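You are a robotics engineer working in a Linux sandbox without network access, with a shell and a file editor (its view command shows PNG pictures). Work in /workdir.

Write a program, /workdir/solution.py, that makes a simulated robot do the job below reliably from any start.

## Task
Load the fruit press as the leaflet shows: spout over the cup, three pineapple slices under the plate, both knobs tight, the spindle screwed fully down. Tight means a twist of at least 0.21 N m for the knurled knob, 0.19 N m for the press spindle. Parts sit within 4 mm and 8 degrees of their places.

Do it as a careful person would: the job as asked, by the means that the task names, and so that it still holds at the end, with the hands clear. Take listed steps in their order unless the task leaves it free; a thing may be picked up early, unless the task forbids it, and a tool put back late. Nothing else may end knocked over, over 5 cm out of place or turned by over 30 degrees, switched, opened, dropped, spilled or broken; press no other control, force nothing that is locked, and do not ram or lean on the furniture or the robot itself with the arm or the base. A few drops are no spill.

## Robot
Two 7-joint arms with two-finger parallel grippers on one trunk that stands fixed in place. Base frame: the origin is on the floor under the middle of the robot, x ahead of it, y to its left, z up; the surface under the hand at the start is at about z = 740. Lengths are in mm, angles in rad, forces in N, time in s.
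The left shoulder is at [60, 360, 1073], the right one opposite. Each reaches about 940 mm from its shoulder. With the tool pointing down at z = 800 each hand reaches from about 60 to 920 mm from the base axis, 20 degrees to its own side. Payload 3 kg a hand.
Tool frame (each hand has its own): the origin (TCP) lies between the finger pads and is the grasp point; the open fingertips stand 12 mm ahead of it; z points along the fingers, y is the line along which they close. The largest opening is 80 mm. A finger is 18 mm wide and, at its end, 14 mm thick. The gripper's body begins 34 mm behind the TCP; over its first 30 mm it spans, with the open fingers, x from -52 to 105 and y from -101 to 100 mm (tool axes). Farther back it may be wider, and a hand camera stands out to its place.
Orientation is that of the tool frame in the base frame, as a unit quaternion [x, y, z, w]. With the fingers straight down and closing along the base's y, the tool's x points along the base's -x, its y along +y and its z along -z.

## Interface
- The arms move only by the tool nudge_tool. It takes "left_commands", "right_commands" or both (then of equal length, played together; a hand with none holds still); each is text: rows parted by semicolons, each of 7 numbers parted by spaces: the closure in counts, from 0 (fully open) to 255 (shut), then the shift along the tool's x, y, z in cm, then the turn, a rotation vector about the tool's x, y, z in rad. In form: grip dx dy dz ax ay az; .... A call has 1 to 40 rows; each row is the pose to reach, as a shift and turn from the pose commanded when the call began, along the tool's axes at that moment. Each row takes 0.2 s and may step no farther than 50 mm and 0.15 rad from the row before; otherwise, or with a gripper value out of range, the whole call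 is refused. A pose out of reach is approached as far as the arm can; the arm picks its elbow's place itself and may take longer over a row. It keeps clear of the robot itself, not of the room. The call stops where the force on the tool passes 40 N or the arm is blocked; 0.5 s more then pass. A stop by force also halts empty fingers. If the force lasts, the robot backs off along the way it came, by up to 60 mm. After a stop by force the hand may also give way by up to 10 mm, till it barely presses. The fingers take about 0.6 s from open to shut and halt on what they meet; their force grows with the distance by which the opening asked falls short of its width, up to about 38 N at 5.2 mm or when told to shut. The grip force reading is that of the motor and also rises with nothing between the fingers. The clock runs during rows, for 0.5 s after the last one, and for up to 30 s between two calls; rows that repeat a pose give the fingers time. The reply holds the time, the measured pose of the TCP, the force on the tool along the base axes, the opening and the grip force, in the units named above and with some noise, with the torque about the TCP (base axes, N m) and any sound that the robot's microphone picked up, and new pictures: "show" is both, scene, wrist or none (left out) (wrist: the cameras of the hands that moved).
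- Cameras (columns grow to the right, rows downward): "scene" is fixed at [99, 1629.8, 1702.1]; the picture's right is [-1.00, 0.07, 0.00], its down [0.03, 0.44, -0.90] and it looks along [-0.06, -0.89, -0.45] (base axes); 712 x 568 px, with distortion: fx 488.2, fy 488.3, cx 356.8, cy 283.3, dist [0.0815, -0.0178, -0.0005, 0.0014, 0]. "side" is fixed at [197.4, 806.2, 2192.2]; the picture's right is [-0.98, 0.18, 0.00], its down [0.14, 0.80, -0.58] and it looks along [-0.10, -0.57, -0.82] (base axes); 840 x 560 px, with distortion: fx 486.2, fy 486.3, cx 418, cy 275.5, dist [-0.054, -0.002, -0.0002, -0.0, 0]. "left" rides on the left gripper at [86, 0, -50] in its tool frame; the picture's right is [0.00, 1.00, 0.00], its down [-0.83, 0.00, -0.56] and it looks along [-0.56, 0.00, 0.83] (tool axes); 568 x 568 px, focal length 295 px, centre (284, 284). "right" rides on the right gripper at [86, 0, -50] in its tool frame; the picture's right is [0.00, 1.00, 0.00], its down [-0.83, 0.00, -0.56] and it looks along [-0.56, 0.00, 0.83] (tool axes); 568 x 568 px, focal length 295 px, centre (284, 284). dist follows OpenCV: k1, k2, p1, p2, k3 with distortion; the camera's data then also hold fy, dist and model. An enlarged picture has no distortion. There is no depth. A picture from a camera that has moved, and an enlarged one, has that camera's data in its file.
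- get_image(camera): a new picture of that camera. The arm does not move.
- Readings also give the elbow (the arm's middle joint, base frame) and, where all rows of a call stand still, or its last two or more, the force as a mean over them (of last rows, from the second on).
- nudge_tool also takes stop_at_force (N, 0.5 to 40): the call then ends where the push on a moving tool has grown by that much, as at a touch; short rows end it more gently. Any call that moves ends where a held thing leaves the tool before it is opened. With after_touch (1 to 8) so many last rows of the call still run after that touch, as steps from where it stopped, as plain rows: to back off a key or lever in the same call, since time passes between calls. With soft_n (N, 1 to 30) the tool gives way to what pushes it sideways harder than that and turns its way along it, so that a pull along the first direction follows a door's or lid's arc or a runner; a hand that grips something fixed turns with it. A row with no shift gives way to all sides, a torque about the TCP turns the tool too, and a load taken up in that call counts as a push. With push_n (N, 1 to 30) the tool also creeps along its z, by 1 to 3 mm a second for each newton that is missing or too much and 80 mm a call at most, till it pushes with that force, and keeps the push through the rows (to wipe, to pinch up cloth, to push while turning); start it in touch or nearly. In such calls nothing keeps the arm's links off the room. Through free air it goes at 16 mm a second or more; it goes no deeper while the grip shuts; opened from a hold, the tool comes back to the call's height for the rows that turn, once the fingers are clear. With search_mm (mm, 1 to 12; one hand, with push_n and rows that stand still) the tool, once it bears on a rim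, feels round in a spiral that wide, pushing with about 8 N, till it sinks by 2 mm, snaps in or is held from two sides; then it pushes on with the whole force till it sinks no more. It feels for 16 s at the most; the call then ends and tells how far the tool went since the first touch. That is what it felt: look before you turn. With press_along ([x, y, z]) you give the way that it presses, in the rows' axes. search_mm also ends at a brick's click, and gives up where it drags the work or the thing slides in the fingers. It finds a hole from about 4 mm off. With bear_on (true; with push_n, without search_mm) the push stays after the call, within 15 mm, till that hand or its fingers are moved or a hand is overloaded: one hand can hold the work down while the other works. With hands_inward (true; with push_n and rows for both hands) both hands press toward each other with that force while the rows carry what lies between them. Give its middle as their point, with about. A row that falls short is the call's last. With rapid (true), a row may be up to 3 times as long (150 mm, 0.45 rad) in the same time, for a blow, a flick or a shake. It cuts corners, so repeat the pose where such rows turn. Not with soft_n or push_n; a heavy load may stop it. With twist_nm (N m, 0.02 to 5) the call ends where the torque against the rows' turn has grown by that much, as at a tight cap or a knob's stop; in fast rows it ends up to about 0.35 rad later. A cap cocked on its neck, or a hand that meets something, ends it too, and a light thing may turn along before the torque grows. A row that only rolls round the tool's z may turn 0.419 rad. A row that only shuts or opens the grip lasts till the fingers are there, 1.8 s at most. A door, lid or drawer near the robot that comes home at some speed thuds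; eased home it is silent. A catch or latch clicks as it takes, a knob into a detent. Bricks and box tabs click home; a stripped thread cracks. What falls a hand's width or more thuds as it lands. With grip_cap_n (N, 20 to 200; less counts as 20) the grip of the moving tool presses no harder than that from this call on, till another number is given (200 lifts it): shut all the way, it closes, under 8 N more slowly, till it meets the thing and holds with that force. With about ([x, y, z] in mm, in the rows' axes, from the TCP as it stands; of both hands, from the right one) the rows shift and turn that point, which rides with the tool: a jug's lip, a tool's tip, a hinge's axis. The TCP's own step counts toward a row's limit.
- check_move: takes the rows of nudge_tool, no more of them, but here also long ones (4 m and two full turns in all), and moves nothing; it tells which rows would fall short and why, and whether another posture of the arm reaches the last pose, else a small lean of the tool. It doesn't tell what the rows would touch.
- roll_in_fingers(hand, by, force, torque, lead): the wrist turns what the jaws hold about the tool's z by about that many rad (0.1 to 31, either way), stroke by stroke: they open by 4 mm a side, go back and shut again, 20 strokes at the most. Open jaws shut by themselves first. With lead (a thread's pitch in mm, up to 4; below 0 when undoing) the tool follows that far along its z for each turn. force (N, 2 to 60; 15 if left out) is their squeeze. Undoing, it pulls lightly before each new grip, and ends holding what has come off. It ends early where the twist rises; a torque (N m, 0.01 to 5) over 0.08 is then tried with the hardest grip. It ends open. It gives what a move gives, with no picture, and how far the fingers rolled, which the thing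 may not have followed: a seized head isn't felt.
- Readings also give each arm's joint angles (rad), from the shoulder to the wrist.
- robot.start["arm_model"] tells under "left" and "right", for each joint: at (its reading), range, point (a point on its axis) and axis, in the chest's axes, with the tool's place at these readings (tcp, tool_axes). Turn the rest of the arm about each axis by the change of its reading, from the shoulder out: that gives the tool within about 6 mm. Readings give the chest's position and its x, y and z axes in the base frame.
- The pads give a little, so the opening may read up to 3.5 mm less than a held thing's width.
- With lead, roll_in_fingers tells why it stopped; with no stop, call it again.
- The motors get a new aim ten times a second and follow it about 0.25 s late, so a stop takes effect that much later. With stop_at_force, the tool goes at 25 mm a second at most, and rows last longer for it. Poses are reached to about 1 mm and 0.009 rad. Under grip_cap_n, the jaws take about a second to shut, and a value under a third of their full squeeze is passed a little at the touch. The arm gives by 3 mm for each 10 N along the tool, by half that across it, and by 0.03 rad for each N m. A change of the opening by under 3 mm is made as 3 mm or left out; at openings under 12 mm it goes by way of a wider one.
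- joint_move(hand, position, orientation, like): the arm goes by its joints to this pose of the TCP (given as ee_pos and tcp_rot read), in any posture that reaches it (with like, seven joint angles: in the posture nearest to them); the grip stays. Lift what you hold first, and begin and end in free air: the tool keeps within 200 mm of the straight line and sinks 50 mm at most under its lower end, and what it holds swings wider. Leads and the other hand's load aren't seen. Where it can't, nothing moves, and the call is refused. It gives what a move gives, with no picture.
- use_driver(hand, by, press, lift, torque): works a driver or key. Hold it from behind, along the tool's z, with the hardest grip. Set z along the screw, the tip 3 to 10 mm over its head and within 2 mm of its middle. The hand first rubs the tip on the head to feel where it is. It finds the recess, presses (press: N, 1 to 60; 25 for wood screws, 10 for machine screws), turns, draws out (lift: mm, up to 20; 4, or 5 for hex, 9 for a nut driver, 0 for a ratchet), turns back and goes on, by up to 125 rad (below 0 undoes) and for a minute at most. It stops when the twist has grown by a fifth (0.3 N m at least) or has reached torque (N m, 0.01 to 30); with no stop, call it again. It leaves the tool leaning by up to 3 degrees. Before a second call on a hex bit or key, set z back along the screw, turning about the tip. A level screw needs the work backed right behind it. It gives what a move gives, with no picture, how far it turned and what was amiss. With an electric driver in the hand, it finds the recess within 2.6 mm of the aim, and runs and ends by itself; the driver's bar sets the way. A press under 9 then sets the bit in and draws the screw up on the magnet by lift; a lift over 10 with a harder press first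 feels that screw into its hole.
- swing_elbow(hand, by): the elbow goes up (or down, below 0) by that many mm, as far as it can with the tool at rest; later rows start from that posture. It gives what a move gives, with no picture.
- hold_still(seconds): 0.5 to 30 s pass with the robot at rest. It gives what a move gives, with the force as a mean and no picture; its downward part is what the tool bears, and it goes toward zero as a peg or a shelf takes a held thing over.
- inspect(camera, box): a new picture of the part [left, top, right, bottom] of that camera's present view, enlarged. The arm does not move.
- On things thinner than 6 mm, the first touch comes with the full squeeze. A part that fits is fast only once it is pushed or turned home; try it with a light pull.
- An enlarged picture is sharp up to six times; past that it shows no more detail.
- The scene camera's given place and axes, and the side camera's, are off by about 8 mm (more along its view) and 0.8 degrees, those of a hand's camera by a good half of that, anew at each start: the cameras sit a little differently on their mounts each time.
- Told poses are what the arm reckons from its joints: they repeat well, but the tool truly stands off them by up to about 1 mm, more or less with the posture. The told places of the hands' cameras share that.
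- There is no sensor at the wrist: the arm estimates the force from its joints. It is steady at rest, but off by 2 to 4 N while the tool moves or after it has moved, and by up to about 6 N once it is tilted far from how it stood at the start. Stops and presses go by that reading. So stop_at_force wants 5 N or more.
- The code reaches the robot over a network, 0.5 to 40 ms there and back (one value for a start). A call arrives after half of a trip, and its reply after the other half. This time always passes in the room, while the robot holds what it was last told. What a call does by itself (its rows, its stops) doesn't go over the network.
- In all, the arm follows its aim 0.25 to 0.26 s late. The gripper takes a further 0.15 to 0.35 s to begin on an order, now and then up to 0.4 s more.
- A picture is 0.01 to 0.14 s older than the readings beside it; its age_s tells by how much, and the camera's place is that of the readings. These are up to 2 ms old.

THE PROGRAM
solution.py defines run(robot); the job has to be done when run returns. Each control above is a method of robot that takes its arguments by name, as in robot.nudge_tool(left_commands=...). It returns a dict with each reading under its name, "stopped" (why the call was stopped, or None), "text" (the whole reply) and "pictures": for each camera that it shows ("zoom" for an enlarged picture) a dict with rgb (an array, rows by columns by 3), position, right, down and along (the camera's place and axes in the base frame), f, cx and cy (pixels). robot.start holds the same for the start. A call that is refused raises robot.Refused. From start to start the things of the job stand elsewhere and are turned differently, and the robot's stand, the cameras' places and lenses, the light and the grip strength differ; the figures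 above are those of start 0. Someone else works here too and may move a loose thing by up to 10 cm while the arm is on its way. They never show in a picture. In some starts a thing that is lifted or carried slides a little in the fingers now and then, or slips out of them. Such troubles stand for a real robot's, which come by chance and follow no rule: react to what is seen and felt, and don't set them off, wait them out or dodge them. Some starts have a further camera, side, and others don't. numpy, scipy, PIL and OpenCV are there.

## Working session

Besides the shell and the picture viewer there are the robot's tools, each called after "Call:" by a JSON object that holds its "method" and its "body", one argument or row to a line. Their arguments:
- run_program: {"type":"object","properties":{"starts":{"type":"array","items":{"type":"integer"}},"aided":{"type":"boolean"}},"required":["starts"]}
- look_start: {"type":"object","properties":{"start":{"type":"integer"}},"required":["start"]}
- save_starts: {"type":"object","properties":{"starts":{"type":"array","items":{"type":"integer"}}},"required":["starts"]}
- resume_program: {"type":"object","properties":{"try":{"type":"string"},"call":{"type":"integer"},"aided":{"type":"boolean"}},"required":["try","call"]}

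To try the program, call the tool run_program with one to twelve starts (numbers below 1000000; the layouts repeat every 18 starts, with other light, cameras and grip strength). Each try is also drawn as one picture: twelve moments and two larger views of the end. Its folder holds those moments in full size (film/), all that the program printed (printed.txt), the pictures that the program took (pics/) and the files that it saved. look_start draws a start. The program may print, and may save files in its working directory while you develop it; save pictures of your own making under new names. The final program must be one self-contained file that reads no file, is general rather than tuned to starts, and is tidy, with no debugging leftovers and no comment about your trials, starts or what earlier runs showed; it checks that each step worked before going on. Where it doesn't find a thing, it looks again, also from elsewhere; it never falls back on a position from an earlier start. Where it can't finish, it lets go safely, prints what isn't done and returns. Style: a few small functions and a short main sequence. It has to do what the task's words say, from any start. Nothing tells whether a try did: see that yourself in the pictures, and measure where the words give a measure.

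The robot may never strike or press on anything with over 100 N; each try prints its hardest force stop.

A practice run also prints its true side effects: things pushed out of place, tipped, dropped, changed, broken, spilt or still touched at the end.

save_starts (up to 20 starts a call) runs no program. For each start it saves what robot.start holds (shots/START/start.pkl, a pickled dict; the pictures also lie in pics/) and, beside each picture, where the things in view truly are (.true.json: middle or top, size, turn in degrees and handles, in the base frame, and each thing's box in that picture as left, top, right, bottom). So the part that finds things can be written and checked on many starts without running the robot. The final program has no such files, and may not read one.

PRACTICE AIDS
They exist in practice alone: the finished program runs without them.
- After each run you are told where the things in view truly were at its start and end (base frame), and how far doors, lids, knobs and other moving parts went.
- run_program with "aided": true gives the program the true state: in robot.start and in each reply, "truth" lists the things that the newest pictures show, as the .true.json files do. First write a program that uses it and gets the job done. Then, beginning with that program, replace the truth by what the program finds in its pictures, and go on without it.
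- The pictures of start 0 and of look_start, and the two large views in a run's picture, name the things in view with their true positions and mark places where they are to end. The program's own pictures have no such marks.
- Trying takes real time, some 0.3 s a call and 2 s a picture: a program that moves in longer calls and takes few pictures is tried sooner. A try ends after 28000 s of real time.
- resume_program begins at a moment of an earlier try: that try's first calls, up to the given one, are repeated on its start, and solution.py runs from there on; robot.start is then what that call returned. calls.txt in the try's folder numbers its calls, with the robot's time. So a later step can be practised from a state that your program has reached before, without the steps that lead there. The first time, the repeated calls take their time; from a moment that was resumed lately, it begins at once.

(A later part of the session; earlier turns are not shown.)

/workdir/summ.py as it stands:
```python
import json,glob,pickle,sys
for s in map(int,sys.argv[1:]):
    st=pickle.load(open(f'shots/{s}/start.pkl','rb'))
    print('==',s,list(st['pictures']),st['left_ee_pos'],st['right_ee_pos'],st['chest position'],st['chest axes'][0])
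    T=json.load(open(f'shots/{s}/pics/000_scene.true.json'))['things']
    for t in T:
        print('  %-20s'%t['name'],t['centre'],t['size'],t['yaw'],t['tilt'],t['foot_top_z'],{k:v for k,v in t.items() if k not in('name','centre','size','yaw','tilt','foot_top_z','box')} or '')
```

```bash
cd /workdir; python3 summ.py 9 10 11 12 13 14 15 16 17; python3 -c "
from PIL import Image
for k in range(2):
    W=Image.new('RGB',(6*330,3*330))
    for i in range(9):
        s=k*9+i
        for j,c in enumerate(['left','right']):
            im=Image.open(f'shots/{s}/pics/000_{c}.png').rotate(180).resize((330,330))
            W.paste(im,((i%3)*660+j*330,(i//3)*330))
    W.save(f'pics/ov{k}.png')
"
```

```text
== 9 ['scene', 'right', 'left', 'side'] [511.7, 133.1, 1087.3] [580.6, -280.6, 1010.6] [-0.1, 0.1, 1073.0] [1.0, 0.0004, 0.0]
  fruit press frame    [604.0, -150.0, 829.0] [190.0, 210.0, 178.0] -90.0 0 [740.0, 918.0] 
  juice cup            [673.0, 269.0, 760.0] [52.0, 52.0, 40.0] -114.0 0 [740.0, 780.0] 
  spouted juice pan    [647.0, 57.0, 755.0] [100.0, 129.0, 22.0] -90.0 0 [744.0, 766.0] 
  perforated sleeve    [685.0, 165.0, 779.0] [70.0, 70.0, 70.0] -90.0 0 [744.0, 814.0] 
  pineapple slice      [555.0, 195.0, 752.0] [58.0, 58.0, 17.0] 100.0 0 [744.0, 761.0] 
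  pineapple slice      [577.0, 285.0, 748.0] [58.0, 58.0, 17.0] 169.0 0 [740.0, 757.0] 
  pineapple slice      [528.0, 60.0, 752.0] [58.0, 58.0, 17.0] -16.0 0 [744.0, 761.0] 
  press plate          [434.0, -446.0, 751.0] [62.0, 62.0, 23.0] -147.0 0 [740.0, 763.0] 
  press crossbar       [618.0, -404.0, 770.0] [168.0, 28.0, 20.0] -83.0 0 [760.0, 780.0] 
  knurled knob         [524.0, -373.0, 759.0] [30.0, 30.0, 18.0] 154.0 0 [750.0, 768.0] 
  knurled knob         [563.0, -525.0, 759.0] [30.0, 30.0, 18.0] -128.0 0 [750.0, 768.0] 
  press spindle        [671.0, -351.0, 767.0] [54.0, 54.0, 90.0] -131.0 72 [726.0, 808.0] 
  press parts board    [618.0, -404.0, 765.0] [240.0, 220.0, 50.0] -83.0 0 [740.0, 790.0] 
  fruit press leaflet  [864.0, -167.0, 873.0] [420.0, 193.0, 265.0] -91.0 0 [740.0, 1005.0] 
  red press tray       [610.0, 115.0, 745.0] [260.0, 240.0, 10.0] -90.0 0 [740.0, 750.0] 
== 10 ['scene', 'right', 'left', 'side'] [514.2, 151.2, 1030.5] [489.8, -265.1, 1022.4] [-0.1, 0.2, 1072.9] [1.0, 0.0004, 0.0]
  fruit press frame    [667.0, -108.0, 829.0] [190.0, 210.0, 178.0] -83.0 0 [740.0, 918.0] 
  juice cup            [677.0, 331.0, 760.0] [52.0, 52.0, 40.0] -55.0 0 [740.0, 780.0] 
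  spouted juice pan    [700.0, 105.0, 755.0] [100.0, 129.0, 22.0] -90.0 0 [744.0, 766.0] 
  perforated sleeve    [738.0, 213.0, 779.0] [70.0, 70.0, 70.0] -90.0 0 [744.0, 814.0] 
  pineapple slice      [584.0, 168.0, 752.0] [58.0, 58.0, 17.0] 5.0 0 [744.0, 761.0] 
  pineapple slice      [478.0, 154.0, 748.0] [58.0, 58.0, 17.0] -93.0 0 [740.0, 757.0] 
  pineapple slice      [591.0, 77.0, 752.0] [58.0, 58.0, 17.0] 10.0 0 [744.0, 761.0] 
  press plate          [502.0, -347.0, 751.0] [62.0, 62.0, 23.0] -4.0 0 [740.0, 763.0] 
  press crossbar       [650.0, -355.0, 770.0] [168.0, 28.0, 20.0] -90.0 0 [760.0, 780.0] 
  knurled knob         [754.0, -260.0, 759.0] [30.0, 30.0, 18.0] -163.0 0 [750.0, 768.0] 
  knurled knob         [578.0, -350.0, 759.0] [30.0, 30.0, 18.0] 107.0 0 [750.0, 768.0] 
  press spindle        [809.0, -347.0, 757.0] [54.0, 54.0, 90.0] 2.0 72 [714.0, 800.0] 
  red press tray       [663.0, 163.0, 745.0] [260.0, 240.0, 10.0] -90.0 0 [740.0, 750.0] 
  press parts board    [650.0, -355.0, 765.0] [240.0, 220.0, 50.0] -90.0 0 [740.0, 790.0] 
== 11 ['scene', 'right', 'left', 'side'] [537.8, 150.7, 1047.5] [615.2, -244.6, 1102.6] [-0.1, 0.0, 1072.9] [1.0, 0.0004, 0.0]
  fruit press frame    [724.0, -106.0, 829.0] [190.0, 210.0, 178.0] -89.0 0 [740.0, 918.0] 
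  juice cup            [735.0, 244.0, 764.0] [52.0, 52.0, 40.0] -85.0 0 [744.0, 784.0] 
  spouted juice pan    [771.0, 99.0, 755.0] [100.0, 129.0, 22.0] -85.0 0 [744.0, 766.0] 
  perforated sleeve    [798.0, 210.0, 779.0] [70.0, 70.0, 70.0] -85.0 0 [744.0, 814.0] 
  pineapple slice      [656.0, 212.0, 752.0] [58.0, 58.0, 17.0] 125.0 0 [744.0, 761.0] 
  pineapple slice      [522.0, 188.0, 748.0] [58.0, 58.0, 17.0] 126.0 0 [740.0, 757.0] 
  pineapple slice      [664.0, 61.0, 752.0] [58.0, 58.0, 17.0] 15.0 0 [744.0, 761.0] 
  press plate          [607.0, -352.0, 761.0] [62.0, 62.0, 23.0] 175.0 0 [750.0, 773.0] 
  press crossbar       [700.0, -355.0, 770.0] [168.0, 28.0, 20.0] -90.0 0 [760.0, 780.0] 
  knurled knob         [786.0, -249.0, 759.0] [30.0, 30.0, 18.0] -118.0 0 [750.0, 768.0] 
  knurled knob         [588.0, -502.0, 749.0] [30.0, 30.0, 18.0] 60.0 0 [740.0, 758.0] 
  press spindle        [763.0, -464.0, 762.0] [54.0, 54.0, 90.0] 113.0 80 [728.0, 796.0] 
  red press tray       [728.0, 153.0, 745.0] [260.0, 240.0, 10.0] -85.0 0 [740.0, 750.0] 
  press parts board    [700.0, -355.0, 765.0] [240.0, 220.0, 50.0] -90.0 0 [740.0, 790.0] 
== 12 ['scene', 'right', 'left', 'side'] [483.5, 198.3, 1090.9] [556.9, -248.1, 1103.4] [0.1, 0.0, 1073.0] [1.0, 0.0, 0.0]
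  fruit press frame    [587.0, -56.0, 829.0] [190.0, 210.0, 178.0] 91.0 0 [740.0, 918.0] 
  juice cup            [588.0, 301.0, 764.0] [52.0, 52.0, 40.0] -67.0 0 [744.0, 784.0] 
  spouted juice pan    [648.0, 157.0, 755.0] [100.0, 129.0, 22.0] -90.0 0 [744.0, 766.0] 
  perforated sleeve    [685.0, 265.0, 779.0] [70.0, 70.0, 70.0] -90.0 0 [744.0, 814.0] 
  pineapple slice      [427.0, 336.0, 748.0] [58.0, 58.0, 17.0] -46.0 0 [740.0, 757.0] 
  pineapple slice      [372.0, 190.0, 748.0] [58.0, 58.0, 17.0] -31.0 0 [740.0, 757.0] 
  pineapple slice      [522.0, 134.0, 752.0] [58.0, 58.0, 17.0] 70.0 0 [744.0, 761.0] 
  press plate          [501.0, -323.0, 761.0] [62.0, 62.0, 23.0] -43.0 0 [750.0, 773.0] 
  press crossbar       [600.0, -305.0, 770.0] [168.0, 28.0, 20.0] -90.0 0 [760.0, 780.0] 
  knurled knob         [479.0, -196.0, 751.0] [30.0, 30.0, 18.0] 38.0 12 [737.0, 764.0] 
  knurled knob         [455.0, -425.0, 749.0] [30.0, 30.0, 18.0] -100.0 0 [740.0, 758.0] 
  press spindle        [661.0, -236.0, 767.0] [54.0, 54.0, 90.0] 154.0 72 [728.0, 807.0] 
  press parts board    [600.0, -305.0, 765.0] [240.0, 220.0, 50.0] -90.0 0 [740.0, 790.0] 
  red press tray       [610.0, 215.0, 745.0] [260.0, 240.0, 10.0] -90.0 0 [740.0, 750.0] 
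  fruit press leaflet  [867.0, -82.0, 873.0] [420.0, 193.0, 265.0] -90.0 0 [740.0, 1005.0] 
== 13 ['scene', 'right', 'left', 'side'] [479.3, 276.5, 1072.5] [554.6, -142.6, 1098.5] [0.1, 0.0, 1073.1] [1.0, 0.0, 0.0]
  fruit press frame    [609.0, -6.0, 829.0] [190.0, 210.0, 178.0] -96.0 0 [740.0, 918.0] 
  juice cup            [679.0, 363.0, 764.0] [52.0, 52.0, 40.0] -85.0 0 [744.0, 784.0] 
  spouted juice pan    [714.0, 218.0, 755.0] [100.0, 129.0, 22.0] -85.0 0 [744.0, 766.0] 
  perforated sleeve    [742.0, 329.0, 779.0] [70.0, 70.0, 70.0] -85.0 0 [744.0, 814.0] 
  pineapple slice      [589.0, 432.0, 748.0] [58.0, 58.0, 17.0] 129.0 0 [740.0, 757.0] 
  pineapple slice      [491.0, 272.0, 748.0] [58.0, 58.0, 17.0] -56.0 0 [740.0, 757.0] 
  pineapple slice      [608.0, 180.0, 752.0] [58.0, 58.0, 17.0] 15.0 0 [744.0, 761.0] 
  press plate          [484.0, -289.0, 751.0] [62.0, 62.0, 23.0] 50.0 0 [740.0, 763.0] 
  press crossbar       [632.0, -261.0, 770.0] [168.0, 28.0, 20.0] -86.0 0 [760.0, 780.0] 
  knurled knob         [559.0, -204.0, 759.0] [30.0, 30.0, 18.0] -48.0 0 [750.0, 768.0] 
  knurled knob         [556.0, -404.0, 754.0] [30.0, 30.0, 18.0] -5.0 90 [734.0, 774.0] 
  press spindle        [715.0, -205.0, 762.0] [54.0, 54.0, 90.0] 175.0 80 [728.0, 796.0] 
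  press parts board    [632.0, -261.0, 765.0] [240.0, 220.0, 50.0] -86.0 0 [740.0, 790.0] 
  red press tray       [672.0, 272.0, 745.0] [260.0, 240.0, 10.0] -85.0 0 [740.0, 750.0] 
== 14 ['scene', 'right', 'left', 'side'] [636.3, 267.0, 1033.4] [526.4, -198.8, 1072.3] [-0.1, 0.1, 1073.1] [1.0, 0.0, 0.0]
  fruit press frame    [674.0, -93.0, 829.0] [190.0, 210.0, 178.0] -97.0 0 [740.0, 918.0] 
  juice cup            [698.0, 265.0, 764.0] [52.0, 52.0, 40.0] -91.0 0 [744.0, 784.0] 
  spouted juice pan    [717.0, 117.0, 755.0] [100.0, 129.0, 22.0] -91.0 0 [744.0, 766.0] 
  perforated sleeve    [757.0, 224.0, 779.0] [70.0, 70.0, 70.0] -91.0 0 [744.0, 814.0] 
  pineapple slice      [596.0, 274.0, 752.0] [58.0, 58.0, 17.0] 137.0 0 [744.0, 761.0] 
  pineapple slice      [414.0, 131.0, 748.0] [58.0, 58.0, 17.0] 151.0 0 [740.0, 757.0] 
  pineapple slice      [607.0, 91.0, 752.0] [58.0, 58.0, 17.0] 9.0 0 [744.0, 761.0] 
  press plate          [507.0, -454.0, 751.0] [62.0, 62.0, 23.0] 169.0 0 [740.0, 763.0] 
  press crossbar       [656.0, -354.0, 770.0] [168.0, 28.0, 20.0] -91.0 0 [760.0, 780.0] 
  knurled knob         [717.0, -274.0, 759.0] [30.0, 30.0, 18.0] -94.0 0 [750.0, 768.0] 
  knurled knob         [629.0, -522.0, 749.0] [30.0, 30.0, 18.0] 72.0 180 [740.0, 758.0] 
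  press spindle        [602.0, -258.0, 766.0] [54.0, 54.0, 90.0] 50.0 70 [722.0, 810.0] 
  red press tray       [681.0, 176.0, 745.0] [260.0, 240.0, 10.0] -91.0 0 [740.0, 750.0] 
  press parts board    [656.0, -354.0, 765.0] [240.0, 220.0, 50.0] -91.0 0 [740.0, 790.0] 
  fruit press leaflet  [905.0, -210.0, 873.0] [420.0, 193.0, 265.0] -90.0 0 [740.0, 1005.0] 
== 15 ['scene', 'right', 'left', 'side'] [503.2, 293.3, 1086.2] [495.8, -134.8, 1064.2] [0.0, -0.0, 1072.9] [1.0, 0.0, 0.0]
  fruit press frame    [618.0, -1.0, 829.0] [190.0, 210.0, 178.0] -84.0 0 [740.0, 918.0] 
  juice cup            [658.0, 419.0, 760.0] [52.0, 52.0, 40.0] -115.0 0 [740.0, 780.0] 
  spouted juice pan    [669.0, 200.0, 755.0] [100.0, 129.0, 22.0] -90.0 0 [744.0, 766.0] 
  perforated sleeve    [707.0, 308.0, 779.0] [70.0, 70.0, 70.0] -90.0 0 [744.0, 814.0] 
  pineapple slice      [560.0, 344.0, 752.0] [58.0, 58.0, 17.0] -90.0 0 [744.0, 761.0] 
  pineapple slice      [560.0, 258.0, 752.0] [58.0, 58.0, 17.0] -40.0 0 [744.0, 761.0] 
  pineapple slice      [559.0, 172.0, 752.0] [58.0, 58.0, 17.0] 10.0 0 [744.0, 761.0] 
  press plate          [461.0, -295.0, 757.0] [62.0, 62.0, 23.0] -14.0 10 [739.0, 774.0] 
  press crossbar       [600.0, -255.0, 770.0] [168.0, 28.0, 20.0] -90.0 0 [760.0, 780.0] 
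  knurled knob         [538.0, -195.0, 759.0] [30.0, 30.0, 18.0] -104.0 0 [750.0, 768.0] 
  knurled knob         [469.0, -411.0, 749.0] [30.0, 30.0, 18.0] -124.0 0 [740.0, 758.0] 
  press spindle        [692.0, -304.0, 767.0] [54.0, 54.0, 90.0] 68.0 72 [728.0, 807.0] 
  press parts board    [600.0, -255.0, 765.0] [240.0, 220.0, 50.0] -90.0 0 [740.0, 790.0] 
  red press tray       [632.0, 258.0, 745.0] [260.0, 240.0, 10.0] -90.0 0 [740.0, 750.0] 
== 16 ['scene', 'right', 'left', 'side'] [544.5, 223.8, 1073.5] [548.4, -248.7, 1096.0] [0.0, -0.2, 1073.1] [1.0, 0.0, 0.0]
  fruit press frame    [723.0, -53.0, 829.0] [190.0, 210.0, 178.0] -93.0 0 [740.0, 918.0] 
  juice cup            [766.0, 381.0, 760.0] [52.0, 52.0, 40.0] 159.0 0 [740.0, 780.0] 
  spouted juice pan    [748.0, 157.0, 755.0] [100.0, 129.0, 22.0] -90.0 0 [744.0, 766.0] 
  perforated sleeve    [745.0, 278.0, 779.0] [70.0, 70.0, 70.0] 14.0 0 [744.0, 814.0] 
  pineapple slice      [465.0, 228.0, 748.0] [58.0, 58.0, 17.0] 108.0 0 [740.0, 757.0] 
  pineapple slice      [548.0, 382.0, 748.0] [58.0, 58.0, 17.0] 89.0 0 [740.0, 757.0] 
  pineapple slice      [638.0, 129.0, 752.0] [58.0, 58.0, 17.0] 10.0 0 [744.0, 761.0] 
  press plate          [691.0, -445.0, 757.0] [62.0, 62.0, 23.0] 174.0 12 [739.0, 776.0] 
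  press crossbar       [700.0, -305.0, 770.0] [168.0, 28.0, 20.0] -90.0 0 [760.0, 780.0] 
  knurled knob         [787.0, -243.0, 759.0] [30.0, 30.0, 18.0] -177.0 0 [750.0, 768.0] 
  knurled knob         [566.0, -423.0, 749.0] [30.0, 30.0, 18.0] -30.0 0 [740.0, 758.0] 
  press spindle        [780.0, -372.0, 767.0] [54.0, 54.0, 90.0] -26.0 72 [727.0, 807.0] 
  red press tray       [710.0, 215.0, 745.0] [260.0, 240.0, 10.0] -90.0 0 [740.0, 750.0] 
  press parts board    [700.0, -305.0, 765.0] [240.0, 220.0, 50.0] -90.0 0 [740.0, 790.0] 
== 17 ['scene', 'right', 'left', 'side'] [478.1, 186.9, 1085.4] [474.7, -331.0, 1024.3] [-0.0, -0.2, 1072.8] [1.0, 0.0004, 0.0]
  fruit press frame    [701.0, -139.0, 829.0] [190.0, 210.0, 178.0] -94.0 0 [740.0, 918.0] 
  juice cup            [745.0, 280.0, 760.0] [52.0, 52.0, 40.0] -131.0 0 [740.0, 780.0] 
  spouted juice pan    [771.0, 69.0, 755.0] [100.0, 129.0, 22.0] -85.0 0 [744.0, 766.0] 
  perforated sleeve    [798.0, 180.0, 779.0] [70.0, 70.0, 70.0] -85.0 0 [744.0, 814.0] 
  pineapple slice      [647.0, 116.0, 752.0] [58.0, 58.0, 17.0] -175.0 0 [744.0, 761.0] 
  pineapple slice      [497.0, 200.0, 748.0] [58.0, 58.0, 17.0] 118.0 0 [740.0, 757.0] 
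  pineapple slice      [665.0, 31.0, 752.0] [58.0, 58.0, 17.0] 15.0 0 [744.0, 761.0] 
  press plate          [554.0, -521.0, 757.0] [62.0, 62.0, 23.0] 41.0 10 [738.0, 776.0] 
  press crossbar       [690.0, -403.0, 770.0] [168.0, 28.0, 20.0] -89.0 0 [760.0, 780.0] 
  knurled knob         [773.0, -354.0, 759.0] [30.0, 30.0, 18.0] 25.0 0 [750.0, 768.0] 
  knurled knob         [539.0, -423.0, 749.0] [30.0, 30.0, 18.0] 161.0 0 [740.0, 758.0] 
  press spindle        [773.0, -520.0, 762.0] [54.0, 54.0, 90.0] -89.0 65 [719.0, 806.0] 
  press parts board    [690.0, -403.0, 765.0] [240.0, 220.0, 50.0] -89.0 0 [740.0, 790.0] 
  red press tray       [728.0, 123.0, 745.0] [260.0, 240.0, 10.0] -85.0 0 [740.0, 750.0] 
```

View /workdir/pics/ov0.png

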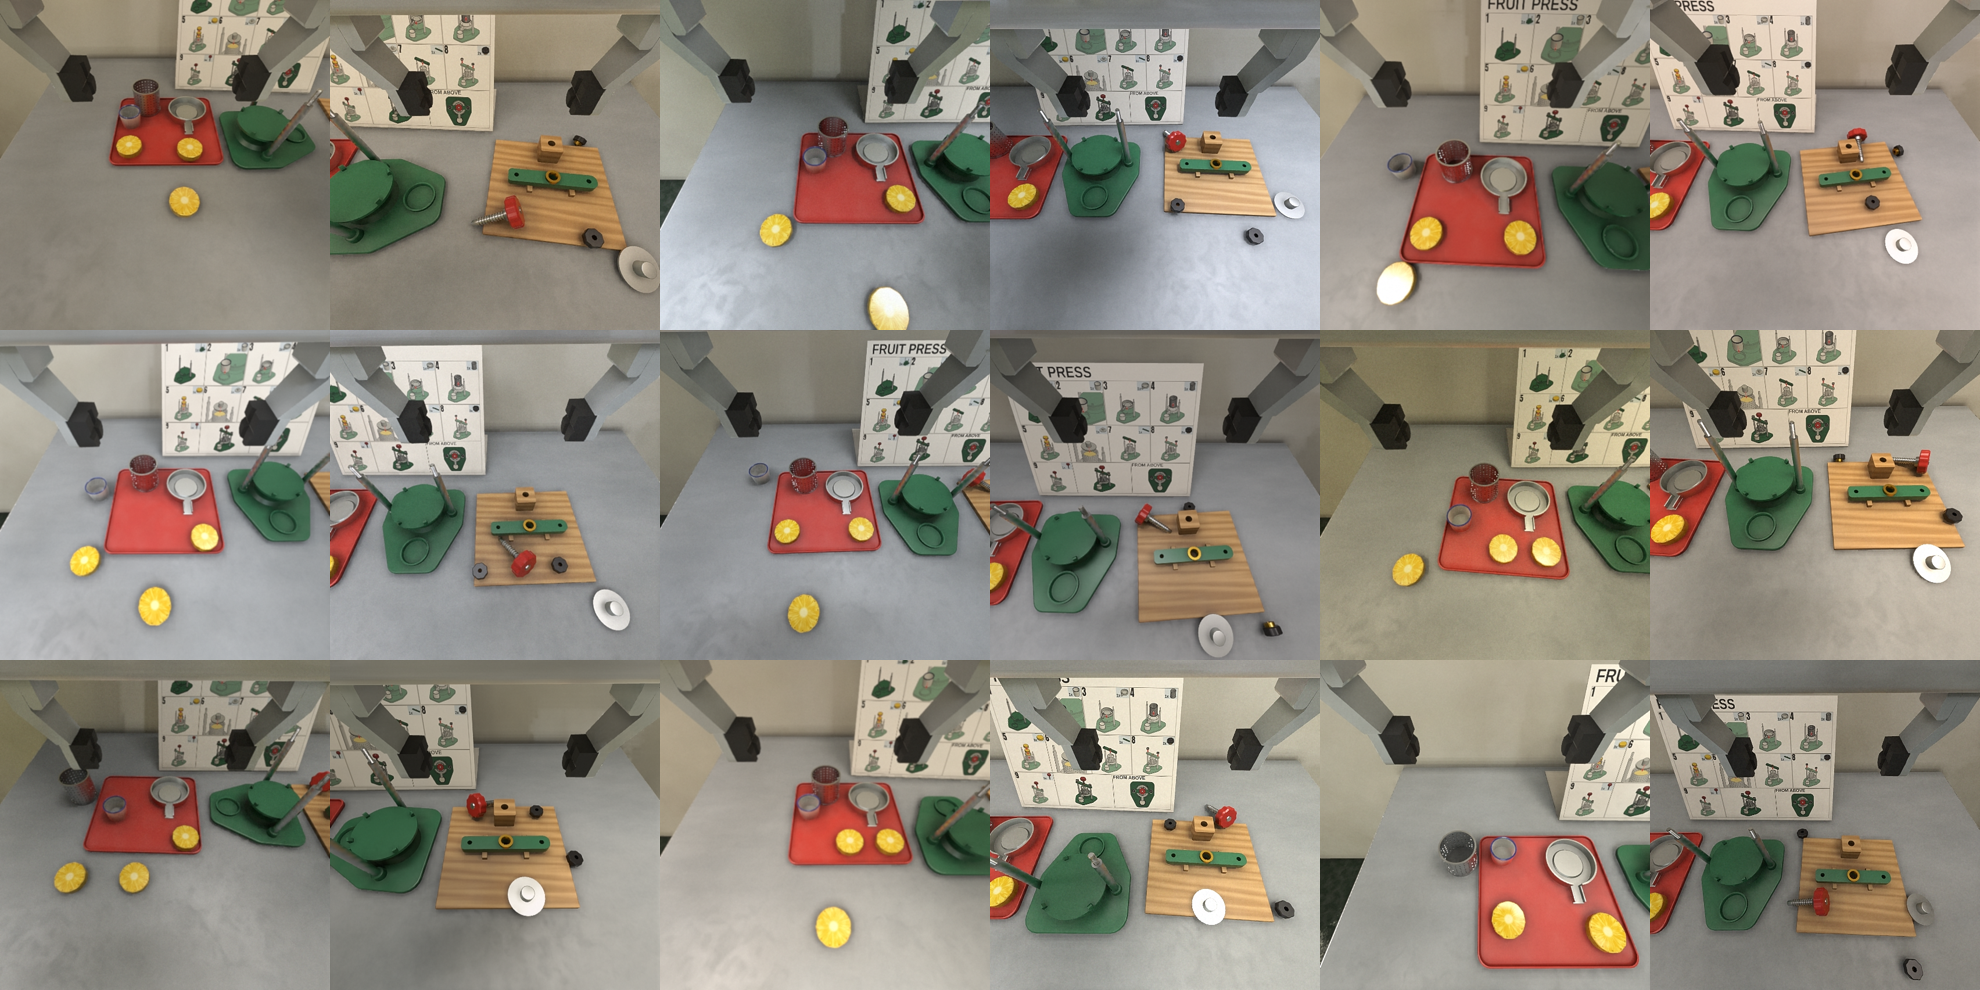

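View /workdir/pics/ov1.png

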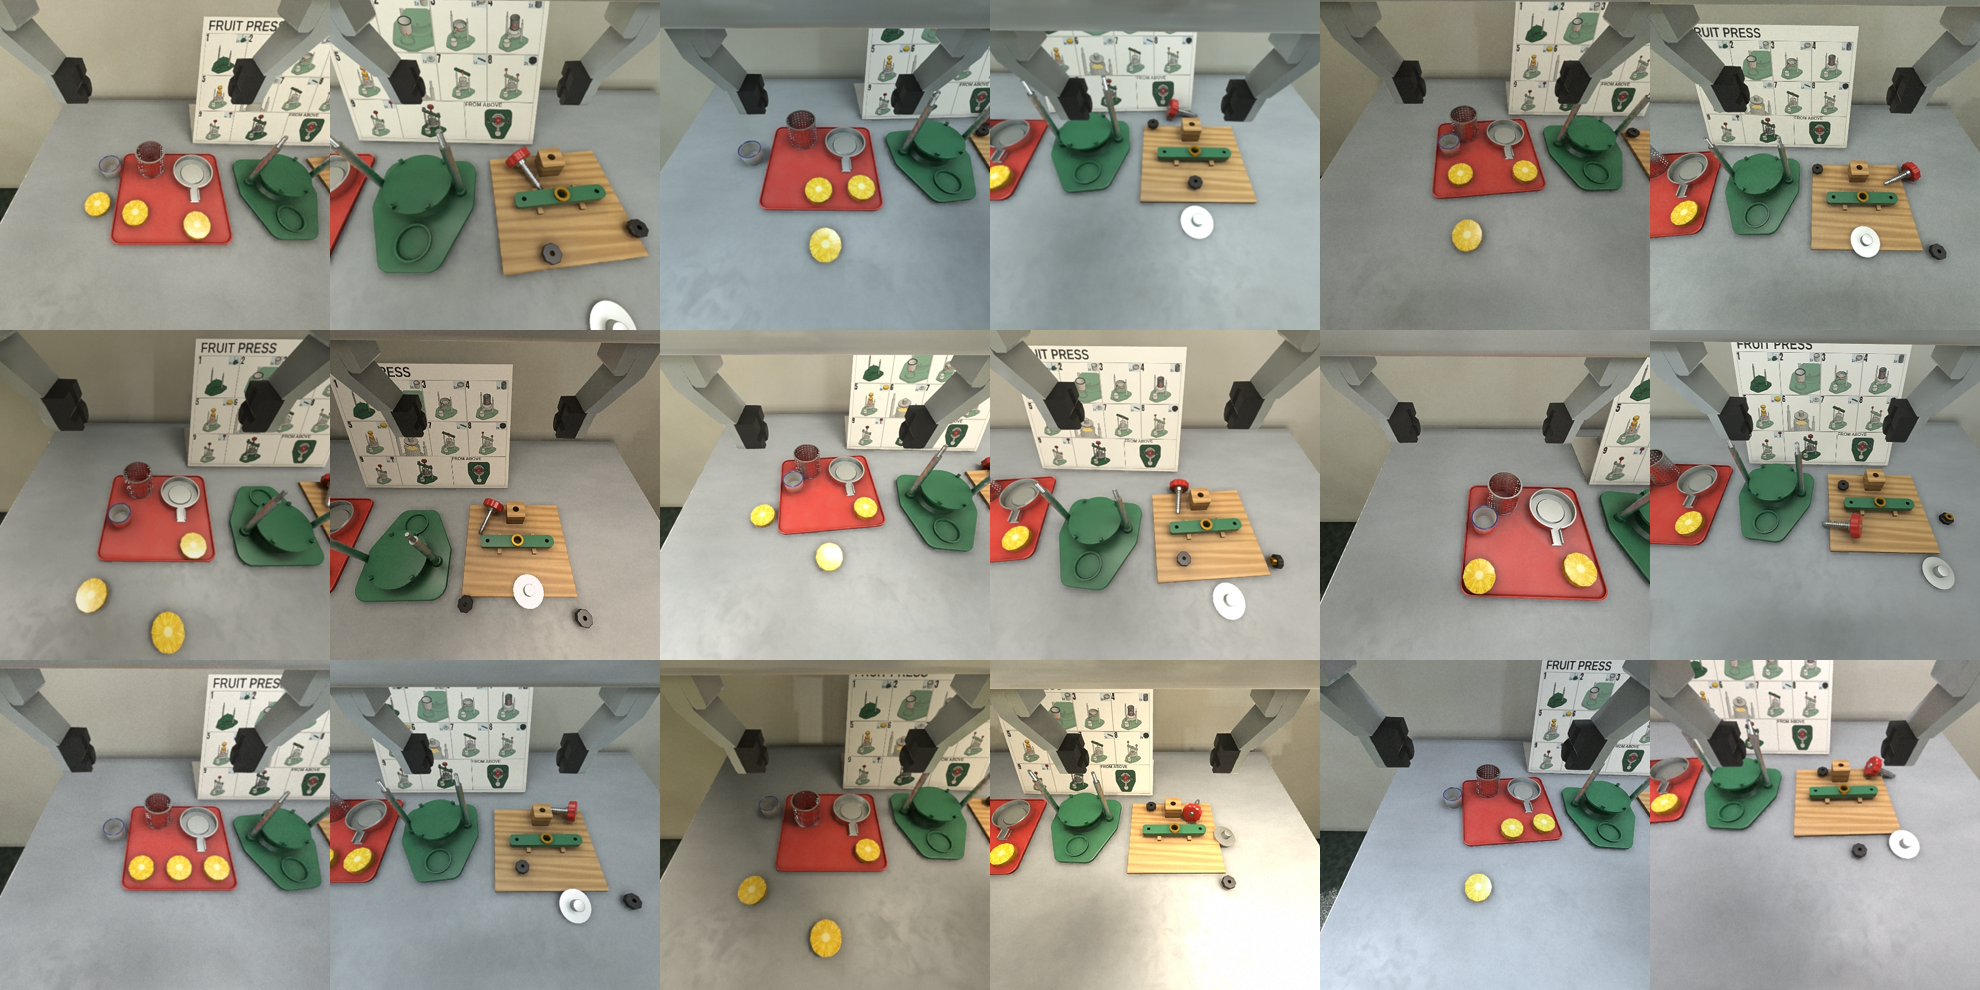

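```bash
mkdir -p /workdir/dev; cd /workdir; cat > dev/base.py <<'E'
import numpy as np, cv2, pickle
from scipy.spatial.transform import Rotation as Rot
DOWN=np.array([[-1.,0,0],[0,1,0],[0,0,-1]])
def rz(a): return Rot.from_euler('z',a,degrees=True).as_matrix()
def ry(a): return Rot.from_euler('y',a,degrees=True).as_matrix()
def rx(a): return Rot.from_euler('x',a,degrees=True).as_matrix()
class Arm:
    def __init__(s,robot,side):
        s.robot=robot; s.side=side; s.grip=0; s.read(robot.start)
    def read(s,r):
        s.r=r; s.p=np.array(r[s.side+'_ee_pos'],float); s.R=Rot.from_quat(r[s.side+'_tcp_rot']).as_matrix()
        s.q=r[s.side+'_joint angles']; s.w=r[s.side+'_width']; s.F=np.array(r[s.side+'_contact_force'])
        return r
    def move(s,p=None,R=None,grip=None,step=40,rstep=0.13,hold=0,**kw):
        p=s.p if p is None else np.array(p,float); R=s.R if R is None else R
        if grip is not None: s.grip=grip
        d=s.R.T@(p-s.p); w=Rot.from_matrix(s.R.T@R).as_rotvec()
        n=int(max(1,np.ceil(np.linalg.norm(d)/step),np.ceil(np.linalg.norm(w)/rstep)))
        rows=['%d %.3f %.3f %.3f %.4f %.4f %.4f'%(s.grip,*(d*t/10),*(w*t)) for t in [ (i+1)/n for i in range(n)]+[1]*hold]
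        r=s.read(s.robot.nudge_tool(**{s.side+'_commands':';'.join(rows)},**kw))
        print(s.side,'to',p.round(1),'at',s.p,'F',s.F,'w',s.w,'stop',r['stopped'],'q',s.q)
        return r
E
cat dev/base.py > solution.py; cat >> solution.py <<'E'
def run(robot):
    L=Arm(robot,'left'); A=Arm(robot,'right')
    print(A.move([700,-60,1050],ry(-30)@DOWN,show='wrist')['text'])
    for b in ([100,150,300,350],[250,150,450,350],[100,300,300,500],[250,300,450,500]):
        r=robot.inspect(camera='right',box=b)
    print(r['text'], {k:(v.shape if k=='rgb' else v) for k,v in r['pictures']['zoom'].items()})
    A.move([700,-60,1000],ry(-15)@DOWN,show='wrist')
    A.move([680,-36,1000],ry(20)@DOWN,show='wrist')
    A.move([680,-350,900],DOWN,show='wrist')
    L.move([700,220,900],DOWN,show='wrist')
E
```

```text
(no output)
```

Call:
{"method": "run_program", "body": {
  "starts": [0],
  "aided": true
}}

```text
start 0: the program ran to its end; ended at 9 s after 9 calls; force stops 0; side effects: none; picture: runs/002_start0/film.png
truly, at the start (base frame, mm): fruit press frame middle [673.0, -36.0, 829.0], turned 1.0 degrees; juice cup middle [725.0, 305.0, 764.0], turned -90.0 degrees; spouted juice pan middle [747.0, 157.0, 755.0], turned -90.0 degrees; perforated sleeve middle [785.0, 265.0, 779.0], turned -90.0 degrees; pineapple slice middle [638.0, 301.0, 752.0], turned -90.0 degrees; pineapple slice middle [502.0, 183.0, 748.0], turned -27.0 degrees; pineapple slice middle [629.0, 161.0, 752.0], turned -163.0 degrees; press plate middle [555.0, -463.0, 757.0], turned 93.0 degrees; press crossbar middle [703.0, -350.0, 770.0], turned -97.0 degrees; knurled knob middle [815.0, -441.0, 754.0], turned -20.0 degrees; knurled knob middle [597.0, -399.0,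 759.0], turned 88.0 degrees; press spindle middle [631.0, -241.0, 765.0], turned 100.0 degrees; press parts board middle [703.0, -350.0, 765.0], turned -97.0 degrees; red press tray middle [710.0, 215.0, 745.0], turned -90.0 degrees; fruit press leaflet middle [967.0, -32.0, 873.0], turned -93.0 degrees
truly, at the end (base frame, mm): fruit press frame middle [673.0, -36.0, 829.0], turned 1.0 degrees; juice cup middle [725.0, 305.0, 764.0], turned -90.0 degrees; spouted juice pan middle [747.0, 157.0, 755.0], turned -90.0 degrees; perforated sleeve middle [785.0, 265.0, 779.0], turned -90.0 degrees; pineapple slice middle [638.0, 301.0, 752.0], turned -90.0 degrees; pineapple slice middle [502.0, 183.0, 748.0], turned -27.0 degrees; pineapple slice middle [629.0, 161.0, 752.0], turned -163.0 degrees; press plate middle [555.0, -463.0, 757.0], turned 93.0 degrees; press crossbar middle [703.0, -350.0, 770.0], turned -97.0 degrees; knurled knob middle [815.0, -441.0, 754.0], turned -20.0 degrees; knurled knob middle [597.0, -399.0, 759.0], turned 88.0 degrees; press spindle middle [631.0, -241.0, 765.0], turned 100.0 degrees; red press tray middle [710.0, 215.0, 745.0], turned -90.0 degrees; press parts board middle [703.0, -350.0, 765.0], turned -97.0 degrees; fruit press leaflet middle [967.0, -32.0, 873.0], turned -93.0 degrees
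right to [ 700.  -60. 1050.] at [ 700.   -60.  1050.1] F [-2.3 -1.5 -2.4] w 79.9 stop None q [0.398, 0.312, 0.065, 1.859, -0.483, 0.545, 0.817]
time: 1.9
left_ee_pos: [464.8, 221.4, 1016.3]
left_tcp_rot: [-0.001, 1.0, -0.001, 0.001]
left_contact_force: [0.2, -0.3, 0.0]
left_torque: [-0.01, 0.01, -0.05]
left_width: 79.9
left_finger_force: 0.0
left_joint angles: [0.185, -0.293, 0.143, 2.538, 0.054, 0.892, 0.29]
left_elbow: [45.0, 350.9, 1399.0]
right_ee_pos: [700.0, -60.0, 1050.1]
right_tcp_rot: [0.0, 0.966, -0.002, 0.259]
right_contact_force: [-2.3, -1.5, -2.4]
right_torque: [0.09, -0.29, 0.2]
right_width: 79.9
right_finger_force: 0.0
right_joint angles: [0.398, 0.312, 0.065, 1.859, -0.483, 0.545, 0.817]
right_elbow: [219.9, -287.1, 1348.2]
right joints allow a turn about the tool's z of: [2.094, -4.712]
chest position: [0.0, 0.0, 1073.0]
chest axes: [[1.0, 0.0001, 0.0], [-0.0001, 1.0, -0.0001], [0.0, 0.0001, 1.0]]
2.84 times; it has an f, cx and cy of its own {'position': array([ 600.2,  -59.9, 1050.2]), 'right': array([ 1.e-04,  1.e+00, -3.e-03]), 'down': array([0.4352, 0.0026, 0.9004]), 'along': array([ 0.9004, -0.0014, -0.4352]), 'f': 838.9, 'cx': 96.6, 'cy': -45.4, 'age_s': 0.037, 'rgb': (568, 568, 3)}
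right to [ 700.  -60. 1000.] at [ 699.8  -59.8 1000. ] F [-2.5 -0.5 -1.2] w 79.9 stop None q [0.321, 0.44, 0.154, 1.719, -0.25, 0.766, 0.613]
right to [ 680.  -36. 1000.] at [680.  -36.1 999.1] F [-3.  -0.3 -0.8] w 79.9 stop None q [0.304, 0.819, 0.236, 1.002, -0.01, 1.639, 0.492]
right to [ 680. -350.  900.] at [ 679.1 -350.1  900.6] F [-3.7  0.1 -2.4] w 79.9 stop None q [-0.07, 0.429, 0.089, 1.944, -0.049, 0.777, 0.049]
left to [700. 220. 900.] at [700.5 219.8 899.8] F [-1.2  0.9  0.4] w 79.9 stop None q [0.136, 0.525, 0.089, 1.791, -0.059, 0.831, 0.253]
```

```bash
cd /workdir; ls -R runs/002_start0 | head -60; cat runs/002_start0/calls.txt; python3 -c "
from PIL import Image
import glob
fs=sorted(f for f in glob.glob('runs/002_start0/pics/*.png') if '000_' not in f)
print(fs)
W=Image.new('RGB',(568*3,568*3))
for i,f in enumerate(fs[:9]): W.paste(Image.open(f).rotate(180),((i%3)*568,(i//3)*568))
W.save('pics/a.png')
"
```

```text
runs/002_start0:
calls.txt
film
film.png
pics
printed.txt
solution.py

runs/002_start0/film:
00_0s.png
01_0s.png
02_0s.png
03_7s.png
04_7s.png
05_7s.png
06_7s.png
07_7s.png
08_7s.png
09_9s.png
10_9s.png
11_9s.png

runs/002_start0/pics:
000_left.json
000_left.png
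000_right.json
000_right.png
000_scene.json
000_scene.png
000_side.json
000_side.png
001_right.json
001_right.png
002_zoom.json
002_zoom.png
003_zoom.json
003_zoom.png
004_zoom.json
004_zoom.png
005_zoom.json
005_zoom.png
006_right.json
006_right.png
007_right.json
007_right.png
008_right.json
008_right.png
010_left.json
010_left.png
1 1.9 s nudge_tool
2 1.9 s inspect
3 1.9 s inspect
4 1.9 s inspect
5 1.9 s inspect
6 3.2 s nudge_tool
7 4.9 s nudge_tool
8 7.2 s nudge_tool
9 9.1 s nudge_tool
['runs/002_start0/pics/001_right.png', 'runs/002_start0/pics/002_zoom.png', 'runs/002_start0/pics/003_zoom.png', 'runs/002_start0/pics/004_zoom.png', 'runs/002_start0/pics/005_zoom.png', 'runs/002_start0/pics/006_right.png', 'runs/002_start0/pics/007_right.png', 'runs/002_start0/pics/008_right.png', 'runs/002_start0/pics/010_left.png']
```

View /workdir/pics/a.png

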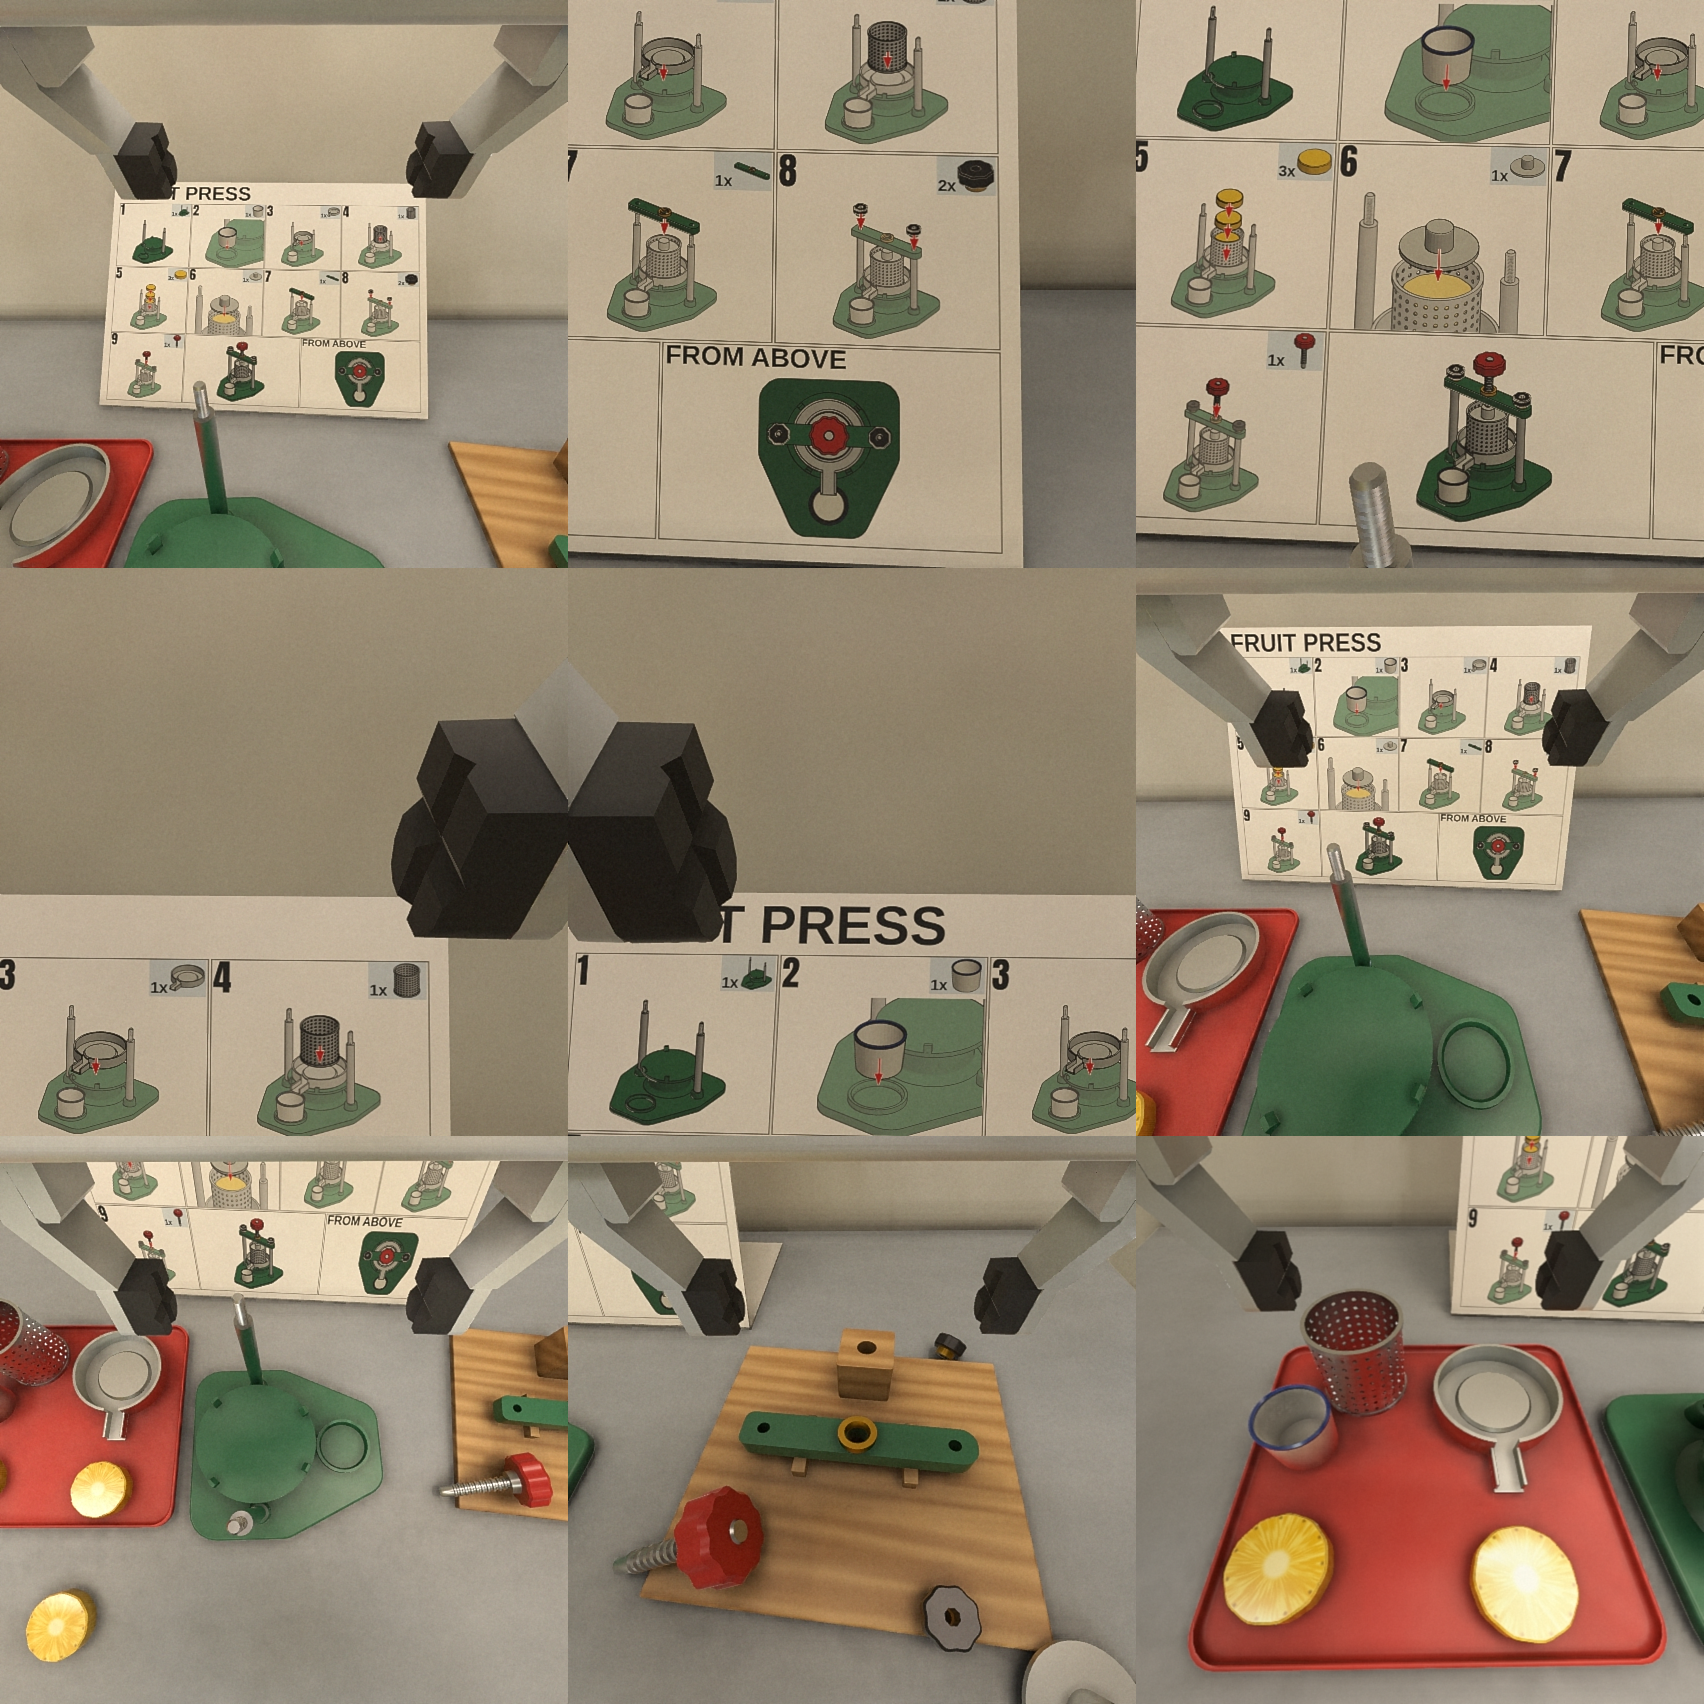

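```bash
cd /workdir; cat >> dev/base.py <<'E'
MOUNT=np.array([86.,0,-50]); 
ALONG=np.array([-0.5622,0,0.827])
def lookpose(target,dist,yaw=0,tilt=0):
    "tool pose so camera looks at target from dist; tilt=0: tool down, 34: camera straight down"
    R=rz(yaw)@ry(tilt)@DOWN
    return np.array(target,float)-R@ALONG*dist-R@MOUNT,R
SH=[]
def snap(a,tag,box=None):
    r=a.robot.get_image(camera=a.side) if box is None else a.robot.inspect(camera=a.side,box=box)
    p=dict(list(r['pictures'].values())[0]); p.update(tag=tag,side=a.side,tcp=a.p,R=a.R,q=a.q,w=a.w,truth=r.get('truth'))
    SH.append(p); return p
def save(): pickle.dump(SH,open('shots.pkl','wb'))
E
cat dev/base.py > solution.py; cat >> solution.py <<'E'
def run(robot):
    L=Arm(robot,'left'); A=Arm(robot,'right')
    L.move([450,420,1050])
    snap(A,'f0',[100,340,240,480]); snap(A,'f1',[328,340,468,480])
    T=[680,-200,760]
    for yaw,tilt,d in [(0,0,380),(-60,10,350),(0,25,330),(60,10,350),(120,20,350),(170,15,350),(90,-5,380)]:
        A.move(*lookpose(T,d,yaw,tilt),hold=2); snap(A,'cal')
    F=[673,-20,800]
    for yaw,tilt,d in [(90,34,250),(90,0,280),(90,-25,280),(0,34,250),(0,0,290),(-60,0,290)]:
        A.move(*lookpose(F,d,yaw,tilt),hold=2); snap(A,'frame'); snap(A,'framez',[142,100,426,384])
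    A.move([600,-300,1000],DOWN)
    for name,T in [('bar',[703,-350,775]),('spindle',[631,-241,765]),('knob',[597,-399,759]),('knob2',[815,-441,754]),('plate',[555,-463,757]),('block',[775,-358,780])]:
        for yaw,tilt,d in [(0,34,200),(0,-15,200),(-80,-15,200)]:
            A.move(*lookpose(T,d,yaw,tilt),hold=2); snap(A,name,[204,204,364,364] if name!='bar' else [142,142,426,426])
    A.move([500,-300,1000],DOWN)
    L.move([600,250,1000],DOWN)
    T=[700,150,760]
    for yaw,tilt,d in [(0,0,380),(60,10,350),(0,25,330),(-60,10,350),(-120,20,350),(-170,15,350),(-90,-5,380)]:
        L.move(*lookpose(T,d,yaw,tilt),hold=2); snap(L,'cal')
    for name,T in [('cup',[725,305,764]),('sleeve',[785,265,779]),('pan',[747,157,755]),('slice',[502,183,748])]:
        for yaw,tilt,d in [(0,34,220),(0,-15,220),(-80,-15,220)]:
            L.move(*lookpose(T,d,yaw,tilt),hold=2); snap(L,name,[184,184,384,384])
    # the right gripper seen by the left camera
    L.move([450,300,1050],DOWN)
    A.move([480,-200,1000],DOWN)
    L.move(*lookpose([480,-200,1050],380,-90,-56),hold=2)
    for yaw in (0,45,90,180):
        A.move([480,-200,1000],rz(yaw)@DOWN,hold=2); p=snap(L,'hand'); p['other']=(A.p,A.R)
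    save()
E
```

```text
(no output)
```

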